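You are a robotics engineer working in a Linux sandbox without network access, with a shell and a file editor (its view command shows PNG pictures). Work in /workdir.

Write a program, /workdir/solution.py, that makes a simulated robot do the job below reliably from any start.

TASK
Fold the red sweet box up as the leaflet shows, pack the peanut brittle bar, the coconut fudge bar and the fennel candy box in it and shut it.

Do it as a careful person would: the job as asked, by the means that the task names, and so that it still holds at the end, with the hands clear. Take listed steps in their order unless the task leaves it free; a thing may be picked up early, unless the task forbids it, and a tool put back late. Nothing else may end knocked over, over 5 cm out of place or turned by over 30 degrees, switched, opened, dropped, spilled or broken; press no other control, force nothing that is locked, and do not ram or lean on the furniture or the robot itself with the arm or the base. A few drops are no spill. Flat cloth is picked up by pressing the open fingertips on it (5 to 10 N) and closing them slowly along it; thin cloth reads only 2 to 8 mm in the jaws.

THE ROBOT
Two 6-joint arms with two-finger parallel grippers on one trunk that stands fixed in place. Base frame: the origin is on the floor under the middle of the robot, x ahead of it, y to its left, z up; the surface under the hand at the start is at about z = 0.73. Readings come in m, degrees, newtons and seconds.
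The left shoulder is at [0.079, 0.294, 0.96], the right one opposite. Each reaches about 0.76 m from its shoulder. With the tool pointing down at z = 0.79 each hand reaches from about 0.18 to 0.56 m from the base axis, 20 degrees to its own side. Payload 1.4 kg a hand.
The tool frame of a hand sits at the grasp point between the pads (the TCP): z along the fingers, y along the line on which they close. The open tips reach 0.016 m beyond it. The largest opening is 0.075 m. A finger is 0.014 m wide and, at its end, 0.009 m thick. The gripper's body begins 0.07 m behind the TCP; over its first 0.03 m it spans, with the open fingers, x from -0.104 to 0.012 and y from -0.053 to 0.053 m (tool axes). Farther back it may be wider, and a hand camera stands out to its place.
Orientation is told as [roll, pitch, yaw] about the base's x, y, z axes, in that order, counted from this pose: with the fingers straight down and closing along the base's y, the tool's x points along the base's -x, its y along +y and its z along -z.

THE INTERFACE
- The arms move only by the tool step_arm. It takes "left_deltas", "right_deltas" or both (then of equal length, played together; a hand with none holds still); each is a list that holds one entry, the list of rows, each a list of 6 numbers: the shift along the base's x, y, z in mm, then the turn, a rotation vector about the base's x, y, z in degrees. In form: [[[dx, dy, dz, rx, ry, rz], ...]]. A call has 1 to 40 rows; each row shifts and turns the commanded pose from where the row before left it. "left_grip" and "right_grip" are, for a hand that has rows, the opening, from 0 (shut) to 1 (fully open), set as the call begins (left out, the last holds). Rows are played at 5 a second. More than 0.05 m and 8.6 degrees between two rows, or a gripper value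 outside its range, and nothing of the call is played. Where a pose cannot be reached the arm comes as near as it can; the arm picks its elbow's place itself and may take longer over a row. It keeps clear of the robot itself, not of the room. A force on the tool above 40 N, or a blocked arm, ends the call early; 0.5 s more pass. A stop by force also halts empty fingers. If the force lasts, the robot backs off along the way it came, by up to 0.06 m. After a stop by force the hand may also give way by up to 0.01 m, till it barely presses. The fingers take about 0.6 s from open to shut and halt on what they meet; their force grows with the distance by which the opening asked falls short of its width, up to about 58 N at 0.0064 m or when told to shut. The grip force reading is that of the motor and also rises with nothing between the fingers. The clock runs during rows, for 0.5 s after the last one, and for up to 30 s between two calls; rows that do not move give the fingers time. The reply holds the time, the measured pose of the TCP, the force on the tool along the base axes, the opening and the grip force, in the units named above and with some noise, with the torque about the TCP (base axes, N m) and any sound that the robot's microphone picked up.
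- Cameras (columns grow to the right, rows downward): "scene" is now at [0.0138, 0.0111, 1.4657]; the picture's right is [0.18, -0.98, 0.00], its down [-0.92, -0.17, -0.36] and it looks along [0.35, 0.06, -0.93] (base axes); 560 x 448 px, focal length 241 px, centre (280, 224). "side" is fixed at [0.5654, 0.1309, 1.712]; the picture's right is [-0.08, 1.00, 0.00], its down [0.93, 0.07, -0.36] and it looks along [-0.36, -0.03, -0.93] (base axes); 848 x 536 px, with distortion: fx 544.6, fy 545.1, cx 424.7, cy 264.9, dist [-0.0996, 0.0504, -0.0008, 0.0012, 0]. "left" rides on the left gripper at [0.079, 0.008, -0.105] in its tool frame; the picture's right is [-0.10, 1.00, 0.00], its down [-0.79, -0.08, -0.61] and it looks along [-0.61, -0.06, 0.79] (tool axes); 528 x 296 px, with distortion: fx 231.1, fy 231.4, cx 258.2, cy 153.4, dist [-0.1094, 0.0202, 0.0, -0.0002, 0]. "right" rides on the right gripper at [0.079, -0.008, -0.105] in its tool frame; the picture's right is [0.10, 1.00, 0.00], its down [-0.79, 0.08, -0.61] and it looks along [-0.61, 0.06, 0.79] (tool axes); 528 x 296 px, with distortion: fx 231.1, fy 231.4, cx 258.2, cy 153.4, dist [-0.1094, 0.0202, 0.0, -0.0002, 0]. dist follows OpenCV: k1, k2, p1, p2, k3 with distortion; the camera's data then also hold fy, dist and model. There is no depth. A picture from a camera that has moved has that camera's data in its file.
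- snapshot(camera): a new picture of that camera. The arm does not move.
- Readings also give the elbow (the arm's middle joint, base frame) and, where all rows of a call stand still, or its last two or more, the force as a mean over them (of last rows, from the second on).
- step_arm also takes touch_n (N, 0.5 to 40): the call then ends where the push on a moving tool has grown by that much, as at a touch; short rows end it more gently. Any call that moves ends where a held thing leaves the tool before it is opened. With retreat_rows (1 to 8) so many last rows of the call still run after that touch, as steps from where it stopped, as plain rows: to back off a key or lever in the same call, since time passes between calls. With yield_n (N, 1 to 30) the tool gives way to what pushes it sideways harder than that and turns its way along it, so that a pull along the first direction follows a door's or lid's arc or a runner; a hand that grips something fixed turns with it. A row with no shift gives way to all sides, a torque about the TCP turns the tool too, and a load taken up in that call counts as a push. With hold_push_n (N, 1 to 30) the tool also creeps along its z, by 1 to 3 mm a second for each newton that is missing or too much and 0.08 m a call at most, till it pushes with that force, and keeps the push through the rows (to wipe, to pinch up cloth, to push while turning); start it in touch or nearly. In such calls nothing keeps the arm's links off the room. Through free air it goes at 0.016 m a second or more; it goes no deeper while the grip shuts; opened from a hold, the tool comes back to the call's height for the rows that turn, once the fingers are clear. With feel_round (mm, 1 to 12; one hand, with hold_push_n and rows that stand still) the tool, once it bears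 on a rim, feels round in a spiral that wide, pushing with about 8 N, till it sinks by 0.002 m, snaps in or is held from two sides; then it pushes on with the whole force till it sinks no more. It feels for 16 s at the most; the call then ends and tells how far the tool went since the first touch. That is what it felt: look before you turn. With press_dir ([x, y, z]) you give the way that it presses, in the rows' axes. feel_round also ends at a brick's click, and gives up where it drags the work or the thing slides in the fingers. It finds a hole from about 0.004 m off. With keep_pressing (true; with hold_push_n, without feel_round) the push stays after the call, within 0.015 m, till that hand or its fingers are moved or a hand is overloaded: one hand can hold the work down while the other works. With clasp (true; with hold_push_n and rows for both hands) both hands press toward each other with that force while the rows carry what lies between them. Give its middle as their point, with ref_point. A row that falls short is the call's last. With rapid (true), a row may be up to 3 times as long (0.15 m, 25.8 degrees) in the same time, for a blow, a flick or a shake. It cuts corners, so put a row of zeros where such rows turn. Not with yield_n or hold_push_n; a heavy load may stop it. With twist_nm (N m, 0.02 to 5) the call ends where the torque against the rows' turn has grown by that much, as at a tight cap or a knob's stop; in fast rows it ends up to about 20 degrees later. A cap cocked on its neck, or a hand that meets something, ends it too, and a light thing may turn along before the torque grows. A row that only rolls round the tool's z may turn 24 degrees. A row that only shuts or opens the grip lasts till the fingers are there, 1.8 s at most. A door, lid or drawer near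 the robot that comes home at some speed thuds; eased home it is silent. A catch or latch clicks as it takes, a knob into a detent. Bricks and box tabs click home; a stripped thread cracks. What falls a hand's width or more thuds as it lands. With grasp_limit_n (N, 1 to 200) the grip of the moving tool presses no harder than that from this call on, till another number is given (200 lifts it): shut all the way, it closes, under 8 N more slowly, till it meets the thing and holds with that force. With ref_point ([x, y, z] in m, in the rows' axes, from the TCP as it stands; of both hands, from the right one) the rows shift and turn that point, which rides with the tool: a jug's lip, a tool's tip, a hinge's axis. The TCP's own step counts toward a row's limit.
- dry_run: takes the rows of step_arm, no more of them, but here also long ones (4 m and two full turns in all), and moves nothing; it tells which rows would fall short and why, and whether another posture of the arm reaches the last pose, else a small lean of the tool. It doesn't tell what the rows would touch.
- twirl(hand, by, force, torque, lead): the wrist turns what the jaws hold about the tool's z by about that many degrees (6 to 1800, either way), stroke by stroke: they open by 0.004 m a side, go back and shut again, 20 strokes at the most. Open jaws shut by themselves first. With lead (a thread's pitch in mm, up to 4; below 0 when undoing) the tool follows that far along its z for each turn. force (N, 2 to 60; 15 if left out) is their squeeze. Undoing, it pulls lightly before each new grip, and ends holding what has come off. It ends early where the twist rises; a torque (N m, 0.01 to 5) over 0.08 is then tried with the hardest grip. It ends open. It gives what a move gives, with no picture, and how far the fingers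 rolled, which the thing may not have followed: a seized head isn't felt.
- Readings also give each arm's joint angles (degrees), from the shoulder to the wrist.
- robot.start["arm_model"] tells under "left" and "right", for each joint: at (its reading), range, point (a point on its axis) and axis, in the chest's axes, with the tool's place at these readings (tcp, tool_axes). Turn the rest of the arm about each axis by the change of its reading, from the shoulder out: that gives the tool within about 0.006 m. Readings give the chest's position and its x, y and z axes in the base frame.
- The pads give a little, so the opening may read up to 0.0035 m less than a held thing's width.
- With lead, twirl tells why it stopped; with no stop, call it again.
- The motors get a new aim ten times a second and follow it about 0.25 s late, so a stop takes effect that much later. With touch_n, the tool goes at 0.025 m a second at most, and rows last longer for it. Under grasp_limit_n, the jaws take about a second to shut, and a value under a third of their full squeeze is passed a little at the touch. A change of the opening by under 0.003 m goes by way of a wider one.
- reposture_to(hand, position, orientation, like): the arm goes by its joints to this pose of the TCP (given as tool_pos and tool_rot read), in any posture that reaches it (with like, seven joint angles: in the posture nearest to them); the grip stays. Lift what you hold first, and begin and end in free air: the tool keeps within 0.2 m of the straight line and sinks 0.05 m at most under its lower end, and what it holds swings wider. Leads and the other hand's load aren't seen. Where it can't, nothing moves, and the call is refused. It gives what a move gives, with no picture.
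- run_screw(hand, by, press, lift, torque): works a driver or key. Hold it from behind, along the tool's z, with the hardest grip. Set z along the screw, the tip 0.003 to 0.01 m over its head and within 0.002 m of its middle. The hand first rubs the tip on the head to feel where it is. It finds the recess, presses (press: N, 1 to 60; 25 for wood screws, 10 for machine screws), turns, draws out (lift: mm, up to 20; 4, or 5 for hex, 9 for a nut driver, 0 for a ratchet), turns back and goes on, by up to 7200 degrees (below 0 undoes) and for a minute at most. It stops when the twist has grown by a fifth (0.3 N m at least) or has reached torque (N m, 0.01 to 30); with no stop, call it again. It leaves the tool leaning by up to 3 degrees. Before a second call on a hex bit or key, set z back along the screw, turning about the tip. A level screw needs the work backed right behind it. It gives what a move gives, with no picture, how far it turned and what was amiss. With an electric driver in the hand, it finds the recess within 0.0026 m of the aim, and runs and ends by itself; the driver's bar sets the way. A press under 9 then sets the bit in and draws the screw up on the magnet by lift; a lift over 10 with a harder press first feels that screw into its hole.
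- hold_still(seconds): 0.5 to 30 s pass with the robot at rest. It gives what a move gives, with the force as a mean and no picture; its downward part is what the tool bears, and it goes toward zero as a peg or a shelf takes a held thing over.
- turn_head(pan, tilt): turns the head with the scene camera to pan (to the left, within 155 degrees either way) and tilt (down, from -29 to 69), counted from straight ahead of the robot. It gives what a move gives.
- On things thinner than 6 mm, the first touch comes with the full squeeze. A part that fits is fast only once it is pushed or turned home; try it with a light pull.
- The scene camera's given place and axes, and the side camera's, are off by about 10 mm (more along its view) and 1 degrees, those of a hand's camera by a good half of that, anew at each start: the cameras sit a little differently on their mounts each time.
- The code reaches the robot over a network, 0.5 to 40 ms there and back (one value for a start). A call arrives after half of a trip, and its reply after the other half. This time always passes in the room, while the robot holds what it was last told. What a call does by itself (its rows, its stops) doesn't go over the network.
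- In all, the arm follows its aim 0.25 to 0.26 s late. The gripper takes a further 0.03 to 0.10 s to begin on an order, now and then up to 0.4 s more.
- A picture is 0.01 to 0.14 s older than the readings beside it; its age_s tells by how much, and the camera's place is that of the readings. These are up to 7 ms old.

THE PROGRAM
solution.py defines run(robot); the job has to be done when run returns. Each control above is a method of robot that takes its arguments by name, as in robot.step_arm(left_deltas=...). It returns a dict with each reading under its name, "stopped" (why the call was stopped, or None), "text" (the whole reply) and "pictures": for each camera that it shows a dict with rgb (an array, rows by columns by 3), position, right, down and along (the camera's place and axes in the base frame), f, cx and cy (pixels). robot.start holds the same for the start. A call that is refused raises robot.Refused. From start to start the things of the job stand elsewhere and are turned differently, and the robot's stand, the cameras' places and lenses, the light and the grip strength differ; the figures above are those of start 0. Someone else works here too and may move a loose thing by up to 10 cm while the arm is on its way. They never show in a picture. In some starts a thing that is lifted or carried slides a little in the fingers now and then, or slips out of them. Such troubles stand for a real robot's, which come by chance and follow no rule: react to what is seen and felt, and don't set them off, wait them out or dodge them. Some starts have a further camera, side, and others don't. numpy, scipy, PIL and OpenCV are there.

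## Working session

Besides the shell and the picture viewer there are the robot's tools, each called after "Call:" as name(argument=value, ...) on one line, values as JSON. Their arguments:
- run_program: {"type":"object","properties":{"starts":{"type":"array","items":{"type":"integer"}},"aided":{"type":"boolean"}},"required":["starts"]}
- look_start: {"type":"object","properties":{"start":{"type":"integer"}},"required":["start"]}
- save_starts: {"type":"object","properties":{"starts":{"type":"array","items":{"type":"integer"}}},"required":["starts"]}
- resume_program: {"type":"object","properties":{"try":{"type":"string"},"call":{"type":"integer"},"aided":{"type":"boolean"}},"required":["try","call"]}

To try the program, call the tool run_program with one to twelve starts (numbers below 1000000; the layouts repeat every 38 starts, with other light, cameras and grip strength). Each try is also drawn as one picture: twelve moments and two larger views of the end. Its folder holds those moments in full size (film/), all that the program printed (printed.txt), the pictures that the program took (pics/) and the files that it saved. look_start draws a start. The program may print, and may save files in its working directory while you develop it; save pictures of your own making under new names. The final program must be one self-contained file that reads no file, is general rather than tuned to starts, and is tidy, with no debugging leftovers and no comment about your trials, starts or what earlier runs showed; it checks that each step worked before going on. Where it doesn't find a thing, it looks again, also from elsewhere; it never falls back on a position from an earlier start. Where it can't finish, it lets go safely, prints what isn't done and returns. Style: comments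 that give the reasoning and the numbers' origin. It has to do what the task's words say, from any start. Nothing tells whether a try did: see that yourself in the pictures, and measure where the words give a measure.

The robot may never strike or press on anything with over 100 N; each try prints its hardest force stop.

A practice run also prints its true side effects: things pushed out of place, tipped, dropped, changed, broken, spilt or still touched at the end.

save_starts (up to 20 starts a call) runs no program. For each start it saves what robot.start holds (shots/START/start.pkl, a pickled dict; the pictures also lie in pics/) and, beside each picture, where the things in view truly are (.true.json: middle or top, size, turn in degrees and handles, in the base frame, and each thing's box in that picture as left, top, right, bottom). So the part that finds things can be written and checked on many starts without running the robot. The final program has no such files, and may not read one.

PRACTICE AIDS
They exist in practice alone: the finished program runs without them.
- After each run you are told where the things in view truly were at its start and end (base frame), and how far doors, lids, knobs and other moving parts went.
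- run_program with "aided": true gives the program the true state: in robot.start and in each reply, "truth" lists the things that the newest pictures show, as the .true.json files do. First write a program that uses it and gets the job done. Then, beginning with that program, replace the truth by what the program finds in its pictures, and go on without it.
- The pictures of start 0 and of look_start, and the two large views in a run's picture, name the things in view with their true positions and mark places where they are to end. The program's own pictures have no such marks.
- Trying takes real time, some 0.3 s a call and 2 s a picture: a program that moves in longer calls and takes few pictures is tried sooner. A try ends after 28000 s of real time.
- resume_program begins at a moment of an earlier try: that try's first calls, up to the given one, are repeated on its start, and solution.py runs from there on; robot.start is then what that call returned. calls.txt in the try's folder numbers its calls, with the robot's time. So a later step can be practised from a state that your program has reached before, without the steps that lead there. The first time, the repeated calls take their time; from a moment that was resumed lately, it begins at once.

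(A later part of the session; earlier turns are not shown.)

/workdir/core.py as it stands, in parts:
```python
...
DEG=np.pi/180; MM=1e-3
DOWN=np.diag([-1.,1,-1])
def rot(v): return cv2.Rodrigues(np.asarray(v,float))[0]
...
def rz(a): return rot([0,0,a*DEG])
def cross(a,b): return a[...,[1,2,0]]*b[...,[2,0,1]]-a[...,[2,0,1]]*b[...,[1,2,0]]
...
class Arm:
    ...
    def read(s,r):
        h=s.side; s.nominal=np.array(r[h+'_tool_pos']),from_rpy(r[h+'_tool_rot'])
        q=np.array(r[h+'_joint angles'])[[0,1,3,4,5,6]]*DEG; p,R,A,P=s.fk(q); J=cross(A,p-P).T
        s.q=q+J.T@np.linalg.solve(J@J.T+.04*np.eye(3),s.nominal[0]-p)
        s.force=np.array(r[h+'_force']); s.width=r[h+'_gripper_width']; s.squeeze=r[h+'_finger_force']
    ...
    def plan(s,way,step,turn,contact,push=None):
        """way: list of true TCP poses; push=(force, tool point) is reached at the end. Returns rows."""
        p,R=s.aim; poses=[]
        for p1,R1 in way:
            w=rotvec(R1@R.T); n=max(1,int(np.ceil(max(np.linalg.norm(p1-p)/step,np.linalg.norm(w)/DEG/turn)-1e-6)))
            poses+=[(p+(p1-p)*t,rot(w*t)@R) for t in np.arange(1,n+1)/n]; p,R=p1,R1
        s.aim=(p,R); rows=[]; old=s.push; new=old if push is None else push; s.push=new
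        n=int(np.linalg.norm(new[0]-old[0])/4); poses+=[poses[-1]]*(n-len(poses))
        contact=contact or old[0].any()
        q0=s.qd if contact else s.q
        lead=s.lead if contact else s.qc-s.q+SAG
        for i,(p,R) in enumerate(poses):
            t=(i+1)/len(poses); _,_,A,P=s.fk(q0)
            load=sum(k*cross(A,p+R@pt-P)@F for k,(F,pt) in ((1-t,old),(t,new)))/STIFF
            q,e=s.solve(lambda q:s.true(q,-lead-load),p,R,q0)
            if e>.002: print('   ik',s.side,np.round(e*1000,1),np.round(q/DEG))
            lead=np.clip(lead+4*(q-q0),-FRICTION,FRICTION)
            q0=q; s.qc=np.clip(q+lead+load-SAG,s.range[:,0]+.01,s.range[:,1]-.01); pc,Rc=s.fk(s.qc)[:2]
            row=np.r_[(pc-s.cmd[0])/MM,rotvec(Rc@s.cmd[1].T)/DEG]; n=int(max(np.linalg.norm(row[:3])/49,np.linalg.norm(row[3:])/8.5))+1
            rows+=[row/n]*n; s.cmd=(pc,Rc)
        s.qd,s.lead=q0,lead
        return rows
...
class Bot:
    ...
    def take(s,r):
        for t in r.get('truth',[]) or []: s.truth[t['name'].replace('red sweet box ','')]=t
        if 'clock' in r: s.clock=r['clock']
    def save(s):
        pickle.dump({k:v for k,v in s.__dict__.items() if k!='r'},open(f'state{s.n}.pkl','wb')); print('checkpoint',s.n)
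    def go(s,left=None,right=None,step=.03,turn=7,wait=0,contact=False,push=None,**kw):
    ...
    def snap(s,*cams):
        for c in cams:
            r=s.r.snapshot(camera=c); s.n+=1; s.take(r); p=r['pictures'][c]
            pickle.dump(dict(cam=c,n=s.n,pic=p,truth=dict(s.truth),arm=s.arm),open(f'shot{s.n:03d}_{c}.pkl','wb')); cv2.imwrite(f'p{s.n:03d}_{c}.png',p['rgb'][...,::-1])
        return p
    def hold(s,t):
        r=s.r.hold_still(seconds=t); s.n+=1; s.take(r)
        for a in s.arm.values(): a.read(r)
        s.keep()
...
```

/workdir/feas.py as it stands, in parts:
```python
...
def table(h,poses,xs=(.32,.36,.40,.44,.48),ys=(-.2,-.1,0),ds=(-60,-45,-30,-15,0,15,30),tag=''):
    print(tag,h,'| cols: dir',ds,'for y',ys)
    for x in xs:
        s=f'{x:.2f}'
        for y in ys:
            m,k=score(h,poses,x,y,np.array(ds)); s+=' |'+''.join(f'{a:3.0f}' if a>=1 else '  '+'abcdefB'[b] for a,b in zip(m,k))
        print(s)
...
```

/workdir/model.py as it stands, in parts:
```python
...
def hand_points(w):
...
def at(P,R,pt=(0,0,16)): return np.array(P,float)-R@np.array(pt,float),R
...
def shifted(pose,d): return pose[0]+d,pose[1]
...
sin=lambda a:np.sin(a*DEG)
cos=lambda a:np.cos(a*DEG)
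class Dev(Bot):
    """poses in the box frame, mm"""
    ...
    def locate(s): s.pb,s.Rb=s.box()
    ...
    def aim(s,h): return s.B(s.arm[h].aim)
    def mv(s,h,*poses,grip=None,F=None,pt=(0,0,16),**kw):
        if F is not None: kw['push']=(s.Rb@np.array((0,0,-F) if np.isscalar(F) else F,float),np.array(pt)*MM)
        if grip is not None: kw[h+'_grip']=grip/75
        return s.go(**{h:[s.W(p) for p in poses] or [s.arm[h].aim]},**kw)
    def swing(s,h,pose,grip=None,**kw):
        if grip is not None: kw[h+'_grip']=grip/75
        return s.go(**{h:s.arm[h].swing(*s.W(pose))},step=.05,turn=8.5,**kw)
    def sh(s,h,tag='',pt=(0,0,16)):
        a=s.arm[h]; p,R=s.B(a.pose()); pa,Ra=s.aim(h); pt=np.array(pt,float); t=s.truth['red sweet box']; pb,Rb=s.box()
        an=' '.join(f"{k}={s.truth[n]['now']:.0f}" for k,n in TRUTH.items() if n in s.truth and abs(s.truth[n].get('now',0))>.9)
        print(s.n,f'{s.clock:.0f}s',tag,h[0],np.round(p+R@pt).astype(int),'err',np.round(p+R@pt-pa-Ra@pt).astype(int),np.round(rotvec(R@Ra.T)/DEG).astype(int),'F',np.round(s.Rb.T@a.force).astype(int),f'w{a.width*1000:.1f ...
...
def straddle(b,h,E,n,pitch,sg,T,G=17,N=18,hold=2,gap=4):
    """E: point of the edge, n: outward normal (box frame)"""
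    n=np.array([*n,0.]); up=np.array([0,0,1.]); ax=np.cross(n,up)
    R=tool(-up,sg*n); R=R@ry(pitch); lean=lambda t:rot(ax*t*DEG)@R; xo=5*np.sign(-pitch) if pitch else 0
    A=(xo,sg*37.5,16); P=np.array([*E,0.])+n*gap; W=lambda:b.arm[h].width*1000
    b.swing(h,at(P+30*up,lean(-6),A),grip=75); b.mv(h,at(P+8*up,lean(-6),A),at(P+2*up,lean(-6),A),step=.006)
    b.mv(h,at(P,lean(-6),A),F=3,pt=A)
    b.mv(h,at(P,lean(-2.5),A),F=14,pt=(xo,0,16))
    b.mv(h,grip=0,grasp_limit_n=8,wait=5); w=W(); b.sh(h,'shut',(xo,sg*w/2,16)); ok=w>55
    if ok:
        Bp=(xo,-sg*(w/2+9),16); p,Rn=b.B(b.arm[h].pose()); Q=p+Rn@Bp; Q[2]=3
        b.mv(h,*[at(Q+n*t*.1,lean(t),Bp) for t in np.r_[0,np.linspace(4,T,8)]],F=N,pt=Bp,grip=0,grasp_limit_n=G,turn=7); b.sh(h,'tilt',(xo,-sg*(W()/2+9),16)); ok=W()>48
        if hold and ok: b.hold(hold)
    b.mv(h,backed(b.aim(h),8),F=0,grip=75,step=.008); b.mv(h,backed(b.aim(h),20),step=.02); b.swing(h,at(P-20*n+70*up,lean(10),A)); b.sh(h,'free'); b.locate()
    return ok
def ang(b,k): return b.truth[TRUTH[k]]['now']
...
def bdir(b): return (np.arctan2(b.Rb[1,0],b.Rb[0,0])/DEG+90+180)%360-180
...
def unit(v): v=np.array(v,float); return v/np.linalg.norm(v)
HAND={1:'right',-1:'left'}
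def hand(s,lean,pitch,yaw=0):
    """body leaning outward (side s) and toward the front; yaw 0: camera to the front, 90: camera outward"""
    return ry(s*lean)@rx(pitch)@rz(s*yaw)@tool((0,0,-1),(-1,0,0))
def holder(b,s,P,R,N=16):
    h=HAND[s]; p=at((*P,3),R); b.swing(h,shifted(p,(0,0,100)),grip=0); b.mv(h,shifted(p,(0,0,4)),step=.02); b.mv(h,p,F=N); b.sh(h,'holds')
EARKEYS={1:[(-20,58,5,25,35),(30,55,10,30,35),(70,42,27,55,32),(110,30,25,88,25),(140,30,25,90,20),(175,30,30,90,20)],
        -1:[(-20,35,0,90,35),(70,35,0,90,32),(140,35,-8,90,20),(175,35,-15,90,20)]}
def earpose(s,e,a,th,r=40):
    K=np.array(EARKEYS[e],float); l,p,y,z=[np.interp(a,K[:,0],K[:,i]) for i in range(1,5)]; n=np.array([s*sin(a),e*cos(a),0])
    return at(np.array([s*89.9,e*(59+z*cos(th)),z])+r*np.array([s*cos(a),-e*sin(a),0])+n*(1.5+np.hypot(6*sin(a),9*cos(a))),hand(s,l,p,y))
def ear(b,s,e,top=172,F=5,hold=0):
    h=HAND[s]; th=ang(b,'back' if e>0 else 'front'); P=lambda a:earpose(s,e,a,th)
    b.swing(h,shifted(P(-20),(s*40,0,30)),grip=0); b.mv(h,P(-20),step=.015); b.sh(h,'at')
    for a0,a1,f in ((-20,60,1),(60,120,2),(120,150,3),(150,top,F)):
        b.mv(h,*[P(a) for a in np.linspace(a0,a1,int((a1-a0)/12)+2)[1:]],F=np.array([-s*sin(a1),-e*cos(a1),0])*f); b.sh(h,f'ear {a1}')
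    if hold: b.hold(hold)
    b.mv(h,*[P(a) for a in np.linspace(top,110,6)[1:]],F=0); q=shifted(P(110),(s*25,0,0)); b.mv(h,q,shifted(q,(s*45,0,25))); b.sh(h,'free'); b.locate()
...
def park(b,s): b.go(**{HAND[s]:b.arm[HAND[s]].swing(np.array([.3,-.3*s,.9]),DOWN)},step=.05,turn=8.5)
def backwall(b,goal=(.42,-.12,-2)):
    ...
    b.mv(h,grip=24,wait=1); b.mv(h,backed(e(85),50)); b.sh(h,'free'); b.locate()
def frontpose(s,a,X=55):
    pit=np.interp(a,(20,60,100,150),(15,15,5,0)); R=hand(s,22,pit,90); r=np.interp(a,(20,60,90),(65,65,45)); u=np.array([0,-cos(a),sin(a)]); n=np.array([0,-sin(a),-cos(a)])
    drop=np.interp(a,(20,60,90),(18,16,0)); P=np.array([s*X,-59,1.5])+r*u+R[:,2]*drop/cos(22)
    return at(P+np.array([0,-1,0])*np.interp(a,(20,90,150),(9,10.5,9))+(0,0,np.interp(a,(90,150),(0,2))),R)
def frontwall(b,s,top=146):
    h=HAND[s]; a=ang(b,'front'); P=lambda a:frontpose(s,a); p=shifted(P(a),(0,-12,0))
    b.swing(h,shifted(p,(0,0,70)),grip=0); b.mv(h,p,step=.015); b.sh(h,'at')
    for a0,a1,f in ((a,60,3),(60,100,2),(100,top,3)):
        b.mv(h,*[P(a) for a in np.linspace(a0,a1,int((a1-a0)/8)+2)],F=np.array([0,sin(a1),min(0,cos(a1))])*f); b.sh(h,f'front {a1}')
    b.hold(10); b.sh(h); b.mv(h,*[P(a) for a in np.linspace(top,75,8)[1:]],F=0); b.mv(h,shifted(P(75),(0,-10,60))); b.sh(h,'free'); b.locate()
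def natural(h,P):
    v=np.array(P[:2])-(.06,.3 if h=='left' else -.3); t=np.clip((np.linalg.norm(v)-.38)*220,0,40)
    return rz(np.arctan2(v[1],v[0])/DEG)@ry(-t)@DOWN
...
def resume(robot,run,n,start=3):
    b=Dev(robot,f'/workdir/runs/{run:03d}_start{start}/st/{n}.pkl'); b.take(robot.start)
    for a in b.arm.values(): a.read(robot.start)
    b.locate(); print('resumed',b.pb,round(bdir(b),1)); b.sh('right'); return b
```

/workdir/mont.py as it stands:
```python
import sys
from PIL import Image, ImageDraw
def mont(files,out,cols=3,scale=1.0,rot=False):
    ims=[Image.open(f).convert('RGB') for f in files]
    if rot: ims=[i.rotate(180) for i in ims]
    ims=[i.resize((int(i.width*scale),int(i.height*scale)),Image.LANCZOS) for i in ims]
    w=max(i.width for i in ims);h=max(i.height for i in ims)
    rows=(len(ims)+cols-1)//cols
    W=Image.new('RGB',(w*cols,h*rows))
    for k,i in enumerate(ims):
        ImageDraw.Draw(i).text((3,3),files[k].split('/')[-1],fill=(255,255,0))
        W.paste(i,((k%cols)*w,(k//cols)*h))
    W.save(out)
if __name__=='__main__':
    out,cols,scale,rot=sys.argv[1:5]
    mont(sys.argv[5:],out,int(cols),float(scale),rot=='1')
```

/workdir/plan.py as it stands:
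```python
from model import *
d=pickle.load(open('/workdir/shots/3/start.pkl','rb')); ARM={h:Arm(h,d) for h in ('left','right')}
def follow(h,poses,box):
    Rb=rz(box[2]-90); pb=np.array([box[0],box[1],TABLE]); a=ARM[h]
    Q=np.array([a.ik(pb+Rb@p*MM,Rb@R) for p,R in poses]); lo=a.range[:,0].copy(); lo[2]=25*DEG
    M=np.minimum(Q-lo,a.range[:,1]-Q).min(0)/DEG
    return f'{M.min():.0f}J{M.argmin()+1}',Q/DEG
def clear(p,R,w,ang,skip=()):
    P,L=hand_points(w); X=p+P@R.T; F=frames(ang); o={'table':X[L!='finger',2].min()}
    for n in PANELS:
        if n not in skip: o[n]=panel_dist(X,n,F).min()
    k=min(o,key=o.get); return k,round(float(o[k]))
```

Call:
resume_program(try="runs/041_start3", call=6, aided=true)

```text
start 3: the program ran to its end; ended at 93 s after 41 calls; force stops 0; side effects: sweet box right back ear is still touched; sweet box right side is still touched; picture: runs/044_start3/film.png
truly, at the start (base frame, m): red sweet box middle [0.414, -0.085, 0.731], turned -94.0 degrees; peanut brittle bar middle [0.222, 0.152, 0.738], turned 72.0 degrees; red sweet box inside top [0.418, -0.085, 0.733], turned -94.0 degrees; coconut fudge bar middle [0.377, 0.342, 0.738], turned -89.0 degrees; fennel candy box middle [0.375, 0.215, 0.739], turned -135.0 degrees; red sweet box front wall middle [0.323, -0.079, 0.731], turned to 0.0 degrees (shut 90.0, open 0.0); red sweet box right front ear middle [0.316, -0.195, 0.731], turned to -0.0 degrees (shut 90.0, open 0.0); red sweet box left front ear middle [0.332, 0.037, 0.731], turned to -0.0 degrees (shut 90.0, open 0.0); red sweet box right outer wall middle [0.405, -0.211, 0.731], turned to -0.0 degrees (shut 90.0, open 0.0); red sweet box left outer wall middle [0.422, 0.041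, 0.731], turned to -0.0 degrees (shut 90.0, open 0.0); red sweet box right wall top middle [0.403, -0.246, 0.731], turned to 0.0 degrees (shut 90.0, open 0.0); red sweet box back wall middle [0.505, -0.091, 0.731], turned to -0.0 degrees (shut 90.0, open 0.0); red sweet box left wall top middle [0.425, 0.077, 0.731], turned to 0.0 degrees (shut 90.0, open 0.0); red sweet box right inner wall middle [0.4, -0.282, 0.731], turned to 0.0 degrees (shut 90.0, open 0.0); red sweet box right back ear middle [0.496, -0.207, 0.731], turned to 0.0 degrees (shut 90.0, open 0.0); red sweet box left back ear middle [0.512, 0.025, 0.731], turned to 0.0 degrees (shut 90.0, open 0.0)
truly, at the end (base frame, m): red sweet box middle [0.36, -0.102, 0.733], turned -132.0 degrees; peanut brittle bar middle [0.222, 0.152, 0.738], turned 72.0 degrees; red sweet box inside top [0.362, -0.105, 0.734], turned -132.0 degrees; coconut fudge bar middle [0.377, 0.342, 0.738], turned -89.0 degrees; fennel candy box middle [0.375, 0.215, 0.739], turned -135.0 degrees; red sweet box right back ear middle [0.334, -0.235, 0.761], turned to 16.7 degrees (shut 90.0, open 0.0); red sweet box right outer wall middle [0.275, -0.195, 0.731], turned to 0.9 degrees (shut 90.0, open 0.0); red sweet box right wall top middle [0.251, -0.222, 0.732], turned to 0.6 degrees (shut 90.0, open 0.0); red sweet box right lid wing middle [0.382, -0.268, 0.833], turned to -1.3 degrees (shut 90.0, open 0.0); red sweet box right inner wall middle [0.227, -0.248, 0.732], turned to 0.0 degrees (shut 90.0, open 0.0); red sweet box back wall middle [0.416, -0.154, 0.76], turned to 56.5 degrees (shut 90.0, open 0.0); red sweet box lid middle [0.453, -0.189, 0.834], turned to -1.3 degrees (shut 90.0, open 0.0); red sweet box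 right front ear middle [0.217, -0.13, 0.744], turned to 0.1 degrees (shut 90.0, open 0.0); red sweet box front wall middle [0.294, -0.043, 0.746], turned to 24.3 degrees (shut 90.0, open 0.0); red sweet box tuck flap middle [0.489, -0.223, 0.905], turned to -0.0 degrees (shut 90.0, open 0.0); red sweet box left back ear middle [0.494, -0.067, 0.761], turned to 0.1 degrees (shut 90.0, open 0.0)
truly, parts that move: red sweet box front wall turns from 90 (shut) to 0 (open) degrees: 0 at the start, 0 to 51.8 on the way, 24.3 at the end; red sweet box right front ear turns from 90 (shut) to 0 (open) degrees: -0 at the start, -0 to 0.1 on the way, 0.1 at the end; red sweet box left front ear turns from 90 (shut) to 0 (open) degrees: -0 at the start, -0 to 0.4 on the way, 0.4 at the end; red sweet box right outer wall turns from 90 (shut) to 0 (open) degrees: -0 at the start, -0 to 1.6 on the way, 0.9 at the end; red sweet box left outer wall turns from 90 (shut) to 0 (open) degrees: -0 at the start, -0 to 0.1 on the way, 0 at the end; red sweet box right wall top turns from 90 (shut) to 0 (open) degrees: 0 at the start, 0 to 0.6 on the way, 0.6 at the end; red sweet box back wall turns from 90 (shut) to 0 (open) degrees: -0 at the start, -0 to 56.5 on the way, 56.5 at the end; red sweet box left wall top turns from 90 (shut) to 0 (open) degrees: 0 at the start, 0 to 0 on the way, 0 at the end
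[ 0.38 -0.12  0.73] -31.54798964286482
12 21s shoved r [196  13  32] err [-3  1  2] [0 0 0] F [ 1  0 -2] w0.2/46  | box [-10 -16   1] -8.3 0
[ 0.37 -0.1   0.73] -39.80557109226521
checkpoint 12
17 30s shut r [ -29 -127    1] err [ 1 -2  1] [-1  0  0] F [ 2 -1 19] w68.4/6  | box [-1 -2  2] -0.0 0
18 32s tilt r [-29 -59   1] err [ 1 -1 -6] [-1  0  0] F [-2 -1 15] w56.9/6 front=52 | box [-1 -2  1] -0.0 0
22 39s free r [-36 -70  64] err [-1  1  0] [0 0 0] F [-5  2 -1] w74.6/0 front=24 | box [1 1 2] -0.0 0
27 51s shut r [118 122   0] err [1 0 0] [ 0 -1  0] F [-3  1 13] w72.5/5 front=24 | box [1 1 2] 0.0 0
28 54s tilt r [118  47   1] err [  0 -12 -17] [-3  0  1] F [-1  0 12] w34.4/0 front=24 | box [1 2 2] 0.6 0
31 59s free r [109  68  65] err [-3  1  1] [0 0 0] F [-2 -1 -2] w74.3/0 front=24 | box [ 3 -2  2] -0.7 0
36 70s shut r [118 121   0] err [ 1 -1  0] [ 0  0 -1] F [-1  2 13] w70.3/8 front=24 | box [0 0 2] 0.2 0
37 72s tilt r [119  51   1] err [ 2  0 -7] [ 0  0 -1] F [-2  1 16] w56.7/16 front=24 back=48 bearR=20 outerR=2 | box [0 0 4] 0.2 2
41 79s free r [109  67  65] err [-3  1  1] [0 0 0] F [ 1 -1 -2] w74.5/0 front=24 back=15 lid=-1 bearR=5 | box [ 1 -6  2] -2.1 0
46 91s shut r [118 121   0] err [1 1 0] [0 0 0] F [-2  2 14] w71.5/6 front=24 back=10 lid=-1 bearR=4 wingR=-1 | box [0 0 2] 0.0 0
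NOTE 47 {'right hand out of reach, approached as far as the arm can': "row 9 (row 9: the arm would meet the robot's body; short by 0.007 m and 5.0 degrees)"}
ABORT
```

```bash
cd /workdir
python3 - <<'E'
s=open('model.py').read()
s=s.replace("""    b.mv(h,at(P,lean(-6),A),F=3,pt=A)
    b.mv(h,at(P,lean(-2.5),A),F=14,pt=(xo,0,16))
    b.mv(h,grip=0,grasp_limit_n=8,wait=5)""","""    b.mv(h,at(P,lean(-6),A),F=.5,pt=A); P=P-n*(gap+1)
    b.mv(h,at(P,lean(-6),A),F=np.array([0,0,-.5])-n*.5,pt=A,step=.003)
    b.mv(h,at(P,lean(-2.5),A),F=14,pt=(xo,-sg*10,16))
    b.mv(h,grip=0,grasp_limit_n=9,wait=5)""")
s+='''def push(b,h,P,f,s):
    """fingertip at P pushes the flat blank along f (box frame) so that its middle goes s"""
    P=np.array([*P,0.]); f=unit([*f,0]); c=np.array([0,59,0.]); w=np.cross(P-c,f)[2]/150**2; c=c+np.cross((0,0,1),f)/w
    def Q(P,z):
        P=b.pb+b.Rb@(P+(0,0,z))*MM; v=P[:2]-(.06,.3 if h=='left' else -.3); R=rz(np.arctan2(v[1],v[0])/DEG)@DOWN; return P-.016*R[:,2],R
    b.go(**{h:b.arm[h].swing(*Q(P-6*f,30)),h+'_grip':0},step=.05,turn=8.5); b.go(**{h:Q(P-6*f,2)},step=.01); b.go(**{h:Q(P-6*f,0)},push=(np.array([0,0,-.3]),np.array([0,0,.016])))
    W=[c+rot((0,0,w*t))@(P-c) for t in np.linspace(0,s,8)]
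    b.go(**{h:[Q(p,0) for p in W]},step=.012); b.go(**{h:Q(W[-1],35)},push=(np.zeros(3),np.zeros(3)),step=.012); b.sh(h,'pushed'); b.locate(); print(b.pb,bdir(b))
'''
open('model.py','w').write(s)
E
cat > solution.py <<'E'
import sys; sys.path.insert(0,'/workdir')
from model import *
@guard
def run(robot):
    b=Dev(robot,'/workdir/runs/041_start3/state6.pkl'); b.take(robot.start); b.locate(); print(b.pb,bdir(b))
    b.mv('right',shifted(b.aim('right'),(40,0,60)))
    push(b,'left',(-160,-70),(.2,.98),34); park(b,-1); b.save()
    backwall(b); b.save()
    holder(b,-1,(-55,20),hand(-1,30,12,90)); b.locate()
    b.mv('right',shifted(b.aim('right'),(40,-40,30)))
    frontwall(b,1); b.save()
    ear(b,1,-1); ear(b,1,1); b.save(); b.snap('side')
E
```

```text
(no output)
```

Call:
resume_program(try="runs/041_start3", call=6, aided=true)

```text
start 3: the program ran to its end; ended at 150 s after 65 calls; force stops 1, the hardest at 40 N; side effects: sweet box is still touched; picture: runs/045_start3/film.png
truly, at the start (base frame, m): red sweet box middle [0.414, -0.085, 0.731], turned -94.0 degrees; peanut brittle bar middle [0.222, 0.152, 0.738], turned 72.0 degrees; red sweet box inside top [0.418, -0.085, 0.733], turned -94.0 degrees; coconut fudge bar middle [0.377, 0.342, 0.738], turned -89.0 degrees; fennel candy box middle [0.375, 0.215, 0.739], turned -135.0 degrees; red sweet box front wall middle [0.323, -0.079, 0.731], turned to 0.0 degrees (shut 90.0, open 0.0); red sweet box right front ear middle [0.316, -0.195, 0.731], turned to -0.0 degrees (shut 90.0, open 0.0); red sweet box left front ear middle [0.332, 0.037, 0.731], turned to -0.0 degrees (shut 90.0, open 0.0); red sweet box right outer wall middle [0.405, -0.211, 0.731], turned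 to -0.0 degrees (shut 90.0, open 0.0); red sweet box left outer wall middle [0.422, 0.041, 0.731], turned to -0.0 degrees (shut 90.0, open 0.0); red sweet box right wall top middle [0.403, -0.246, 0.731], turned to 0.0 degrees (shut 90.0, open 0.0); red sweet box back wall middle [0.505, -0.091, 0.731], turned to -0.0 degrees (shut 90.0, open 0.0); red sweet box left wall top middle [0.425, 0.077, 0.731], turned to 0.0 degrees (shut 90.0, open 0.0); red sweet box right inner wall middle [0.4, -0.282, 0.731], turned to 0.0 degrees (shut 90.0, open 0.0); red sweet box right back ear middle [0.496, -0.207, 0.731], turned to 0.0 degrees (shut 90.0, open 0.0); red sweet box left back ear middle [0.512, 0.025, 0.731], turned to 0.0 degrees (shut 90.0, open 0.0)
truly, at the end (base frame, m): red sweet box middle [0.442, -0.124, 0.731], turned -80.0 degrees; peanut brittle bar middle [0.222, 0.152, 0.738], turned 72.0 degrees; red sweet box inside top [0.446, -0.123, 0.733], turned -80.0 degrees; coconut fudge bar middle [0.377, 0.342, 0.738], turned -89.0 degrees; fennel candy box middle [0.375, 0.215, 0.739], turned -135.0 degrees; red sweet box front wall middle [0.356, -0.14, 0.745], turned to 25.3 degrees (shut 90.0, open 0.0); red sweet box left outer wall middle [0.42, 0.0, 0.732], turned to 0.4 degrees (shut 90.0, open 0.0); red sweet box left back ear middle [0.486, 0.002, 0.762], turned to -1.0 degrees (shut 90.0, open 0.0); red sweet box back wall middle [0.507, -0.112, 0.763], turned to 78.3 degrees (shut 90.0, open 0.0); red sweet box right front ear middle [0.378, -0.254, 0.745], turned to 1.2 degrees (shut 90.0, open 0.0); red sweet box left wall top middle [0.413, 0.035, 0.732], turned to 0.1 degrees (shut 90.0, open 0.0); red sweet box left front ear middle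 [0.336, -0.025, 0.745], turned to 0.4 degrees (shut 90.0, open 0.0); red sweet box left lid wing middle [0.505, -0.004, 0.852], turned to 0.0 degrees (shut 90.0, open 0.0); red sweet box lid middle [0.524, -0.109, 0.851], turned to 0.3 degrees (shut 90.0, open 0.0); red sweet box left inner wall middle [0.407, 0.07, 0.732], turned to 0.1 degrees (shut 90.0, open 0.0); red sweet box right outer wall middle [0.465, -0.248, 0.732], turned to 0.1 degrees (shut 90.0, open 0.0)
truly, parts that move: red sweet box front wall turns from 90 (shut) to 0 (open) degrees: 0 at the start, 0 to 53.6 on the way, 25.3 at the end; red sweet box right front ear turns from 90 (shut) to 0 (open) degrees: -0 at the start, -0 to 3.8 on the way, 1.2 at the end; red sweet box left front ear turns from 90 (shut) to 0 (open) degrees: -0 at the start, -0 to 0.4 on the way, 0.4 at the end; red sweet box right outer wall turns from 90 (shut) to 0 (open) degrees: -0 at the start, -0 to 5.8 on the way, 0.1 at the end; red sweet box left outer wall turns from 90 (shut) to 0 (open) degrees: -0 at the start, -0 to 0.4 on the way, 0.4 at the end; red sweet box right wall top turns from 90 (shut) to 0 (open) degrees: 0 at the start, 0 to 2.6 on the way, 1.2 at the end; red sweet box back wall turns from 90 (shut) to 0 (open) degrees: -0 at the start, -0 to 140.8 on the way, 78.3 at the end; red sweet box left wall top turns from 90 (shut) to 0 (open) degrees: 0 at the start, 0 to 0.1 on the way, 0.1 at the end
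] err [-1  1  1] [0 0 0] F [ 1 -2 -2] w74.7/0 front=23 back=16 lid=-2 fearR=1 bearR=6 | box [ 1 -6  2] -1.9 0
41 70s shut r [118 119   0] err [1 4 0] [1 0 0] F [ 0  3 15] w73.0/10 front=23 back=10 lid=-1 fearR=1 bearR=6 wingR=-1 | box [0 0 2] -0.3 0
42 72s tilt r [119  46  -1] err [  2  -2 -10] [-1  0 -1] F [-3  4 12] w56.4/15 front=23 back=65 lid=-1 fearR=1 bearR=18 outerR=1 wingR=-1 | box [ 0 -1  3] -0.3 1
46 79s free r [111  61  66] err [-1  1  1] [0 0 0] F [ 1 -2 -2] w75.1/0 front=23 back=22 fearR=1 bearR=7 wingR=-1 | box [ 2 -7  2] -2.7 0
   joints left 32.3 [ 43.  69.  25.  84.  67. -67.]
49 87s holds l [-68 -22   7] err [2 3 4] [0 0 0] F [-1 -5 16] w0.0/45 front=23 back=22 fearR=1 bearR=7 wingR=-1 | box [0 0 1] 0.8 0
51 95s in r [128  92  28] err [ 1  1 -1] [0 0 0] F [2 1 4] w53.6/0 front=23 back=22 fearR=1 bearR=7 wingR=-1 | box [0 0 1] 0.0 0
53 98s shut r [128  86  28] err [1 1 1] [-1  0 -1] F [ 0  4 -1] w1.6/60 front=23 back=22 fearR=1 wingR=-1 | box [0 0 1] 0.3 0
54 100s bent 80 r [128  68  38] err [1 2 0] [0 0 0] F [0 4 4] w1.6/60 front=23 back=79 fearR=1 wingR=-1 | box [0 0 1] 0.3 0
r 37.5
58 111s bent 143 r [125  23  27] err [-2 -6  3] [-1  2  1] F [ 1 -4 17] w1.9/60 front=23 back=139 fearR=1 bearR=-4 outerR=3 topR=3 wingR=-1 | box [-7 -5 11] -2.0 5
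59 123s  r [126  25  26] err [-1 -4  2] [0 2 1] F [ 1 -3 12] w1.8/60 front=23 back=141 fearR=4 bearR=-8 outerR=6 topR=2 wingR=-1 | box [-6  1 13] -4.0 7
60 126s bent 85 r [126  61  39] err [-1 -1  0] [0 0 0] F [-1 -6  1] w1.7/60 front=23 back=85 fearR=1 topR=1 wingR=-1 | box [-1 -2  2] 0.0 0
62 128s free r [148  67  86] err [1 0 1] [0 0 0] F [-1 -3 -1] w23.6/0 front=23 back=82 fearR=1 topR=1 wingR=-1 | box [-1 -2  1] 0.0 0
checkpoint 62
65 136s holds l [-51  17   7] err [ 4 -3  4] [-2 -1  0] F [-3 -3 24] w0.0/46 front=23 back=82 fearR=1 topR=1 wingR=-1 bearL=-1 | box [0 0 1] 0.4 0
68 144s at r [  50 -137    6] err [ 2 -2 -3] [0 0 0] F [0 0 4] w0.0/46 front=23 back=82 fearR=1 topR=1 wingR=-1 bearL=-1 | box [0 0 1] 0.0 0
69 146s front 60 r [  50 -103   40] err [ 2 -6 -2] [-1  0  0] F [-1 -3 -6] w0.0/46 front=54 back=82 fearR=1 topR=1 wingR=-1 bearL=-1 | box [0 1 1] 0.2 0
70 148s front 100 r [ 59 -97  41] err [  4 -36  -5] [-7  0  0] F [  1 -11   5] w0.0/46 front=52 back=80 fearR=1 topR=1 wingR=-1 bearL=-1 | box [3 7 1] 3.9 0
STOPPED 71 stopped in row 7 (left hand): the force on the tool passed its limit at 40 N (the readings are from after the stop); the commanded pose is now the measured one
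ABORT
```

```bash
cd /workdir && head -14 runs/045_start3/printed.txt | cut -c1-170; python3 mont.py v/m.png 2 1.2 0 $(ls runs/045_start3/film/*.png | tail -4); ls runs/045_start3/film
```

```text
[ 0.38 -0.12  0.73] -31.54798964286482
12 21s pushed l [-173   -5   35] err [-1 -1  0] [0 0 0] F [ 0  0 -2] w0.0/46  | box [ 2 28  2] -9.0 0
[ 0.4  -0.14  0.73] -40.502848385332214
checkpoint 13
19 34s shut r [ -32 -123    1] err [-2 -1  0] [-1  0  0] F [ 0 -1 18] w73.3/7  | box [0 0 1] -0.3 0
20 37s tilt r [-30 -54   2] err [ 2 -2 -8] [-2  0 -1] F [-1  0 12] w55.4/0 front=48 | box [0 3 2] -0.1 0
24 44s free r [-35 -66  65] err [0 0 0] [0 0 0] F [-3  2 -1] w74.7/0 front=23 | box [3 5 2] 0.3 0
30 52s shut r [118 121   0] err [1 3 0] [1 0 0] F [-1  3 17] w72.6/9 front=23 | box [0 0 2] 0.2 0
31 55s tilt r [119  48   1] err [ 2 -2 -8] [ 0  0 -1] F [ 0  3 12] w56.8/11 front=23 back=49 fearR=1 bearR=22 outerR=3 | box [ 1 -1  6] 0.0 3
35 62s free r [111  63  66] err [-1  1  1] [0 0 0] F [ 1 -2 -2] w74.7/0 front=23 back=16 lid=-2 fearR=1 bearR=6 | box [ 1 -6  2] -1.9 0
41 70s shut r [118 119   0] err [1 4 0] [1 0 0] F [ 0  3 15] w73.0/10 front=23 back=10 lid=-1 fearR=1 bearR=6 wingR=-1 | box [0 0 2] -0.3 0
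42 72s tilt r [119  46  -1] err [  2  -2 -10] [-1  0 -1] F [-3  4 12] w56.4/15 front=23 back=65 lid=-1 fearR=1 bearR=18 outerR=1 wingR=-1 | box [ 0 -1  3] -0.3 1
46 79s free r [111  61  66] err [-1  1  1] [0 0 0] F [ 1 -2 -2] w75.1/0 front=23 back=22 fearR=1 bearR=7 wingR=-1 | box [ 2 -7  2] -2.7 0
   joints left 32.3 [ 43.  69.  25.  84.  67. -67.]
00_11s.png
01_25s.png
02_30s.png
03_44s.png
04_55s.png
05_68s.png
06_74s.png
07_94s.png
08_107s.png
09_133s.png
10_143s.png
11_150s.png
```

View /workdir/v/m.png

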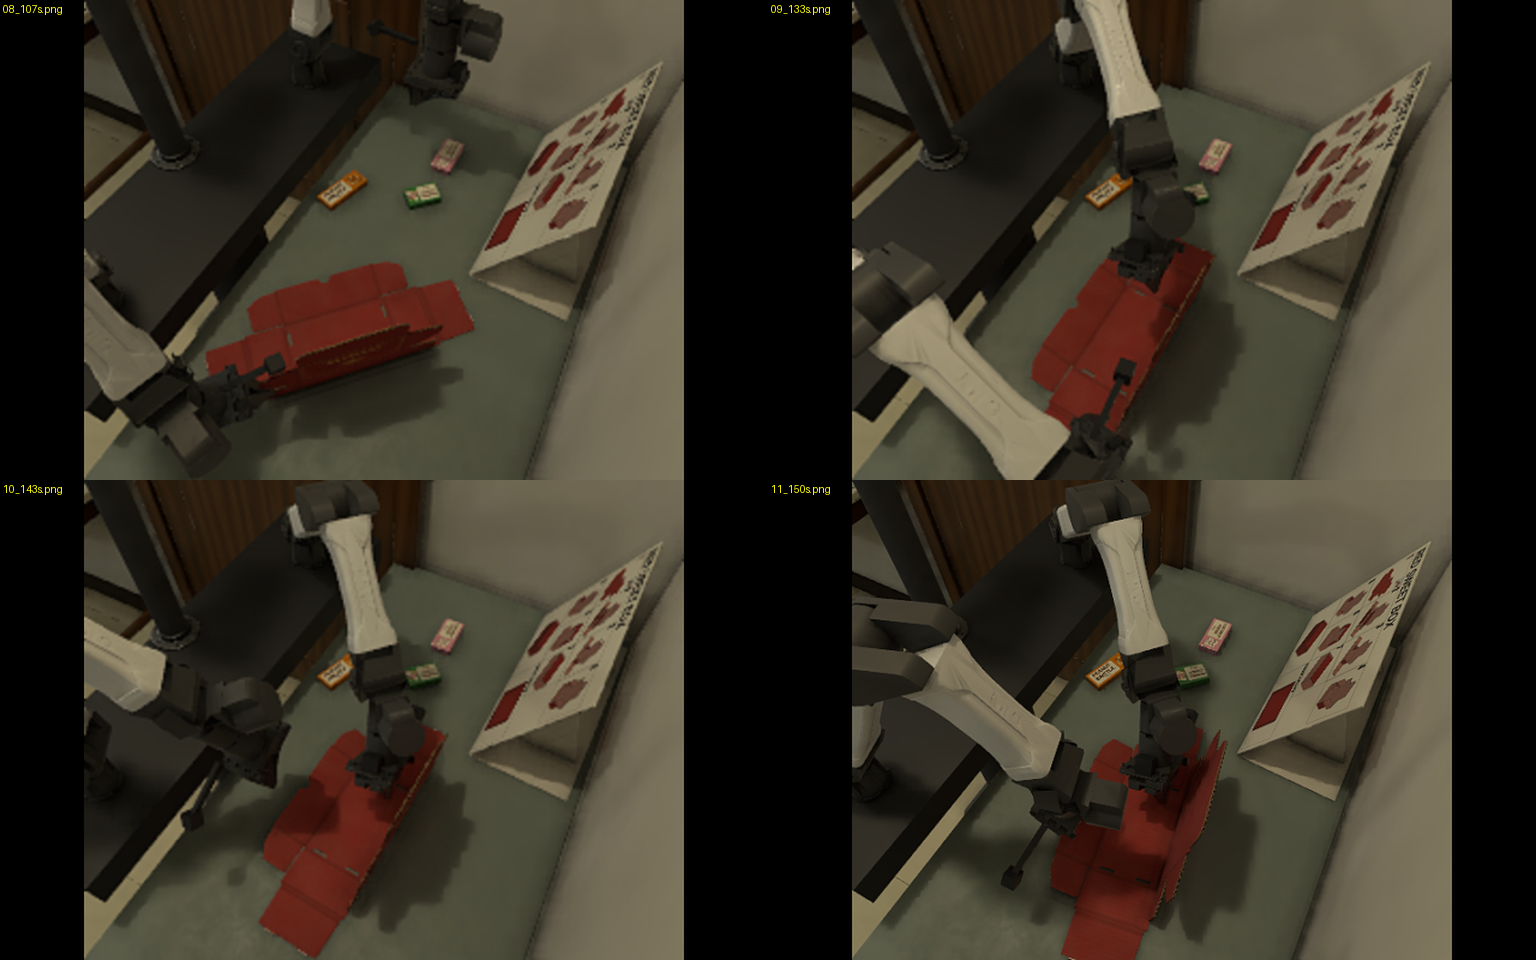

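```bash
cd /workdir
cat >> plan.py <<'E'
from scipy.spatial import cKDTree
def gap(a,b,wa=0,wb=0):
    A=a[0]+hand_points(wa)[0]@a[1].T; B=b[0]+hand_points(wb)[0]@b[1].T
    return round(float(cKDTree(A).query(B)[0].min()))
E
sed -i 's/def frontpose(s,a,X=55):/def frontpose(s,a,X=66):/; s/R=hand(s,22,pit,90); r=np.interp/R=hand(s,36,pit,90); r=np.interp/; s/drop\/cos(22)/drop\/cos(36)/' model.py
cat > t22.py <<'E'
from feas import *
A=(20,40,60,80,100,120,146); H=at((-55,20,3),hand(-1,32,12,90))
print([clear(*frontpose(1,a),0,{'front':a,'back':83},skip=()) for a in A],[gap(frontpose(1,a),H) for a in A])
table('right',[frontpose(1,a) for a in A],xs=(.38,.41,.44),ys=(-.12,-.06,0),ds=(-15,0,15))
for e in (1,-1): print([gap(earpose(1,e,a,82),H) for a in (-20,30,70,110,140,172)])
E
python3 t22.py | tail -n +3
cat > solution.py <<'E'
import sys; sys.path.insert(0,'/workdir')
from model import *
@guard
def run(robot):
    b=resume(robot,45,62)
    if ang(b,'back')<70: return
    holder(b,-1,(-55,20),hand(-1,32,12,90),14); b.locate()
    b.mv('right',shifted(b.aim('right'),(40,-40,30)))
    frontwall(b,1); b.save()
    ear(b,1,-1); ear(b,1,1); b.save(); b.snap('side')
E
```

```text
0.38 |  B  B 15 |  B  B 15 |  B  B 15
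0.41 |  B 11 18 |  B 11 23 |  B 11 27
0.44 | 14 18 17 | 14 22 28 | 14 26 34
[169, 167, 102, 29, 10, 6]
[104, 108, 91, 63, 41, 22]
```

```bash
cd /workdir && sed -i 's/(110,30,25,88,25),(140,30,25,90,20),(175,30,30,90,20)/(110,36,25,90,25),(140,40,25,95,20),(175,40,30,95,20)/' model.py && sed -i 's/H=at((-55,20,3),hand(-1,32,12,90))/H=at((-62,20,3),hand(-1,35,12,90)); print(clear(*H,0,{"front":83,"back":83},skip=("base",)))/' t22.py && echo "print([clear(*earpose(1,1,a,82),0,{'front':83,'back':82,'fearR':90,'bearR':a},skip=('bearR','base')) for a in (-20,0,30,50,70,90,110,140,160,172)])" >> t22.py && python3 t22.py | grep -v '^0\.\|cols' ; sed -i 's/holder(b,-1,(-55,20),hand(-1,32,12,90),14)/holder(b,-1,(-62,20),hand(-1,35,12,90),14)/' solution.py
```

```text
('fearL', 13)
[('front', 0), ('front', -1), ('front', -1), ('front', -1), ('front', -1), ('front', -1), ('front', 0)] [67, 70, 73, 75, 74, 70, 63]
[182, 179, 114, 53, 44, 24]
[115, 120, 102, 75, 54, 35]
[('wingR', 26), ('wingR', 26), ('wingR', 17), ('wingR', 12), ('wingR', 13), ('fearR', 18), ('fearR', 6), ('fearR', -1), ('fearR', 1), ('fearR', 2)]
```

Call:
resume_program(try="runs/045_start3", call=62, aided=true)

```text
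start 3: the program ran to its end; ended at 183 s after 23 calls; force stops 1, the hardest at 40 N; side effects: sweet box is still touched; sweet box right back ear is still touched; picture: runs/046_start3/film.png
truly, at the start (base frame, m): red sweet box middle [0.414, -0.085, 0.731], turned -94.0 degrees; peanut brittle bar middle [0.222, 0.152, 0.738], turned 72.0 degrees; red sweet box inside top [0.418, -0.085, 0.733], turned -94.0 degrees; coconut fudge bar middle [0.377, 0.342, 0.738], turned -89.0 degrees; fennel candy box middle [0.375, 0.215, 0.739], turned -135.0 degrees; red sweet box front wall middle [0.323, -0.079, 0.731], turned to 0.0 degrees (shut 90.0, open 0.0); red sweet box right front ear middle [0.316, -0.195, 0.731], turned to -0.0 degrees (shut 90.0, open 0.0); red sweet box left front ear middle [0.332, 0.037, 0.731], turned to -0.0 degrees (shut 90.0, open 0.0); red sweet box right outer wall middle [0.405, -0.211, 0.731], turned to -0.0 degrees (shut 90.0, open 0.0); red sweet box left outer wall middle [0.422, 0.041, 0.731], turned to -0.0 degrees (shut 90.0, open 0.0); red sweet box right wall top middle [0.403, -0.246, 0.731], turned to 0.0 degrees (shut 90.0, open 0.0); red sweet box back wall middle [0.505, -0.091, 0.731], turned to -0.0 degrees (shut 90.0, open 0.0); red sweet box left wall top middle [0.425, 0.077, 0.731], turned to 0.0 degrees (shut 90.0, open 0.0); red sweet box right inner wall middle [0.4, -0.282, 0.731], turned to 0.0 degrees (shut 90.0, open 0.0); red sweet box right back ear middle [0.496, -0.207, 0.731], turned to 0.0 degrees (shut 90.0, open 0.0); red sweet box left back ear middle [0.512, 0.025, 0.731], turned to 0.0 degrees (shut 90.0, open 0.0)
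truly, at the end (base frame, m): red sweet box middle [0.451, -0.119, 0.732], turned -77.0 degrees; peanut brittle bar middle [0.222, 0.152, 0.738], turned 72.0 degrees; red sweet box inside top [0.455, -0.118, 0.733], turned -77.0 degrees; coconut fudge bar middle [0.377, 0.342, 0.738], turned -89.0 degrees; fennel candy box middle [0.375, 0.215, 0.739], turned -135.0 degrees; red sweet box right back ear middle [0.547, -0.216, 0.761], turned to 5.2 degrees (shut 90.0, open 0.0); red sweet box left outer wall middle [0.422, 0.004, 0.732], turned to 0.4 degrees (shut 90.0, open 0.0); red sweet box right wall top middle [0.489, -0.277, 0.732], turned to 0.6 degrees (shut 90.0, open 0.0); red sweet box left back ear middle [0.496, 0.011, 0.759], turned to -1.0 degrees (shut 90.0, open 0.0); red sweet box right outer wall middle [0.48, -0.242, 0.732], turned to 0.0 degrees (shut 90.0, open 0.0); red sweet box right inner wall middle [0.497, -0.311, 0.733], turned to 0.0 degrees (shut 90.0, open 0.0); red sweet box back wall middle [0.523, -0.102, 0.761], turned to 63.7 degrees (shut 90.0, open 0.0); red sweet box left wall top middle [0.414, 0.039, 0.732], turned to 0.1 degrees (shut 90.0, open 0.0); red sweet box left front ear middle [0.339, -0.026, 0.743], turned to 0.4 degrees (shut 90.0, open 0.0); red sweet box right lid wing middle [0.587, -0.196, 0.842], turned to -1.2 degrees (shut 90.0, open 0.0); red sweet box front wall middle [0.365, -0.139, 0.743], turned to 21.5 degrees (shut 90.0, open 0.0)
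truly, parts that move: red sweet box front wall turns from 90 (shut) to 0 (open) degrees: 0 at the start, 0 to 53.1 on the way, 21.5 at the end; red sweet box right front ear turns from 90 (shut) to 0 (open) degrees: -0 at the start, -0 to 3.2 on the way, 0.7 at the end; red sweet box left front ear turns from 90 (shut) to 0 (open) degrees: -0 at the start, -0 to 0.4 on the way, 0.4 at the end; red sweet box right outer wall turns from 90 (shut) to 0 (open) degrees: -0 at the start, -0 to 5.3 on the way, 0 at the end; red sweet box left outer wall turns from 90 (shut) to 0 (open) degrees: -0 at the start, -0 to 0.4 on the way, 0.4 at the end; red sweet box right wall top turns from 90 (shut) to 0 (open) degrees: 0 at the start, 0 to 2.6 on the way, 0.6 at the end; red sweet box back wall turns from 90 (shut) to 0 (open) degrees: -0 at the start, -0 to 140.6 on the way, 63.7 at the end; red sweet box left wall top turns from 90 (shut) to 0 (open) degrees: 0 at the start, 0 to 0.1 on the way, 0.1 at the end
0 -86  40] err [  4 -24  -6] [-5  0  0] F [ 0 -8  2] w0.2/46 front=53 back=80 fearR=1 topR=1 wingR=-1 bearL=-1 | box [ 4 14  1] 7.5 0
71 149s front 146 r [ 83 -83  16] err [ 17 -52 -12] [-11  -3  -2] F [ 2 -9  5] w0.2/46 front=25 back=78 fearR=1 topR=1 wingR=-1 bearL=-1 | box [ 2 29  1] 14.7 0
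72 160s  r [ 83 -80  17] err [ 17 -49 -12] [-11  -3  -2] F [ 3 -8  4] w0.2/46 front=25 back=78 fearR=1 topR=1 wingR=-1 bearL=-1 | box [ 1 30  1] 15.4 0
74 163s free r [ 60 -89 108] err [0 2 2] [1 0 0] F [ 0  0 -4] w0.2/46 front=27 back=78 fearR=1 topR=1 wingR=-1 bearL=-1 | box [ 1 31  1] 15.8 0
checkpoint 74
   joints right 6.0 [ -12.   29.  110.   55.   59. -118.]
76 167s at r [ 125 -114   34] err [ 1 -1 -1] [0 0 0] F [0 0 2] w0.2/46 front=27 back=78 fearR=1 wingR=-1 bearL=-1 | box [0 0 1] 0.0 0
77 170s ear 60 r [115 -52  33] err [-2  5  1] [1 1 0] F [-1 -4  0] w0.2/46 front=27 back=78 wingR=-1 bearL=-1 | box [0 0 1] 0.0 0
78 171s ear 120 r [ 69 -50  23] err [-8 -9  0] [-2  1  0] F [ 0  0 -1] w0.2/46 front=27 back=78 wingR=-1 bearL=-1 | box [0 0 1] 0.0 0
79 173s ear 150 r [ 53 -69  19] err [ -7 -20  -1] [-5  1  0] F [-1 -5  2] w0.2/46 front=27 back=78 wingR=-1 bearL=-1 | box [0 0 1] 0.0 0
80 174s ear 172 r [ 49 -95  22] err [ -3 -34   2] [-8  0  0] F [ 1 -3  2] w0.2/46 front=23 back=78 wingR=-1 bearL=-1 | box [0 0 1] 0.0 0
82 176s free r [156 -41  49] err [ 2  0 -1] [0 0 0] F [-3 -6  0] w0.2/46 front=22 back=78 wingR=-1 bearL=-1 | box [0 0 1] 0.0 0
   joints right 59.6 [-10.  78.  31.  78.  35. -56.]
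   ik right 11.9 [ -8.  91.   7.  88.  35. -54.]
   ik right 22.8 [ -7.  81.  30.  77.  35. -52.]
   ik right 36.4 [ -6.  93.   7.  88.  34. -50.]
   OFF 84 right [-28.  31. -24.] 8.8 [  2.9  11.5 -16.2  12.6  -0.9   0.7]
84 181s at r [155  99  49] err [31  9 14] [16 -7 -3] F [ 3 -5  6] w0.2/46 front=22 back=73 bearR=-7 wingR=-1 bearL=-1 | box [0 0 1] 0.0 0
   ik right 29.0 [ -6.  96.   2.  88.  34. -51.]
   ik right 31.5 [ -7.  84.  25.  80.  35. -51.]
   ik right 5.1 [ -7. 100.   2.  88.  35. -51.]
   ik right 197.7 [ -8. 118.   2.  88.  35. -51.]
   ik right 204.4 [ -7. 118.   2.  88.  36. -51.]
   ik right 212.2 [ -7. 118.   2.  88.  37. -51.]
   ik right 221.2 [ -6. 118.   2.  88.  38. -51.]
   ik right 231.7 [ -6. 118.   2.  88.  40. -51.]
   ik right 242.9 [ -5. 118.   2.  88.  41. -51.]
STOPPED 85 stopped in row 7 (right hand): the force on the tool passed its limit at 40 N (the readings are from after the stop); the commanded pose is now the measured one
ABORT
```

```bash
cd /workdir
python3 - <<'E'
s=open('model.py').read()
a=s.index("def frontpose"); e=s.index("def natural")
s=s[:a]+'''def frontpose(s,a,X=66):
    pit=np.interp(a,(20,60,100,150),(15,15,8,0)); R=hand(s,36,pit,90); u=np.array([0,-cos(a),sin(a)])
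    r=np.interp(a,(85,120),(66,48)); drop=np.interp(a,(20,45,85,120),(20,17,15,0)); P=np.array([s*X,-59,1.5])+r*u+np.array([0,drop*np.tan(pit*DEG),-drop])
    return at(P+(0,-np.interp(a,(20,90,150),(9,10.5,9)),np.interp(a,(90,150),(0,2))),R)
def frontwall(b,s,top=146):
    h=HAND[s]; a=ang(b,'front'); P=lambda a:frontpose(s,a); p=shifted(P(a),(0,-10,0))
    b.swing(h,shifted(p,(0,0,70)),grip=0); b.mv(h,p,step=.015); b.mv(h,P(a),F=(0,1.5,0)); b.sh(h,'at')
    for a0,a1,f in ((a,60,2),(60,100,2),(100,top,3)):
        b.mv(h,*[P(a) for a in np.linspace(a0,a1,int((a1-a0)/8)+2)[1:]],F=np.array([0,sin(a1),cos(a1)])*f); b.sh(h,f'front {a1}')
        if ang(b,'front')<a1-25: raise Stop
    b.hold(10); b.sh(h); b.mv(h,*[P(a) for a in np.linspace(top,90,8)[1:]],F=0); q=shifted(P(90),(0,-25,0)); b.mv(h,q,shifted(q,(0,0,50))); b.sh(h,'free'); b.locate()
'''+s[e:]
s=s.replace("(110,36,25,90,25),(140,40,25,95,20),(175,40,30,95,20)","(110,33,24,90,27),(140,36,22,90,25),(175,36,26,90,25)")
open('model.py','w').write(s)
s=open('core.py').read()
s=s.replace("if e>.002: print('   ik',s.side,np.round(e*1000,1),np.round(q/DEG))","if e>.002: print('   ik',s.side,np.round(e*1000,1),np.round(q/DEG))\n            if e>.02: raise Stop")
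open('core.py','w').write(s)
E
python3 t22.py | grep -v '^0\.\|cols'
```

```text
('fearL', 13)
[('front', 0), ('front', 0), ('front', -1), ('front', -1), ('front', -1), ('front', -1), ('front', 0)] [77, 80, 83, 80, 77, 72, 64]
[182, 179, 114, 48, 37, 22]
[115, 120, 102, 75, 54, 35]
[('wingR', 26), ('wingR', 26), ('wingR', 17), ('wingR', 12), ('wingR', 13), ('fearR', 18), ('fearR', 7), ('fearR', 6), ('fearR', 7), ('fearR', 2)]
```

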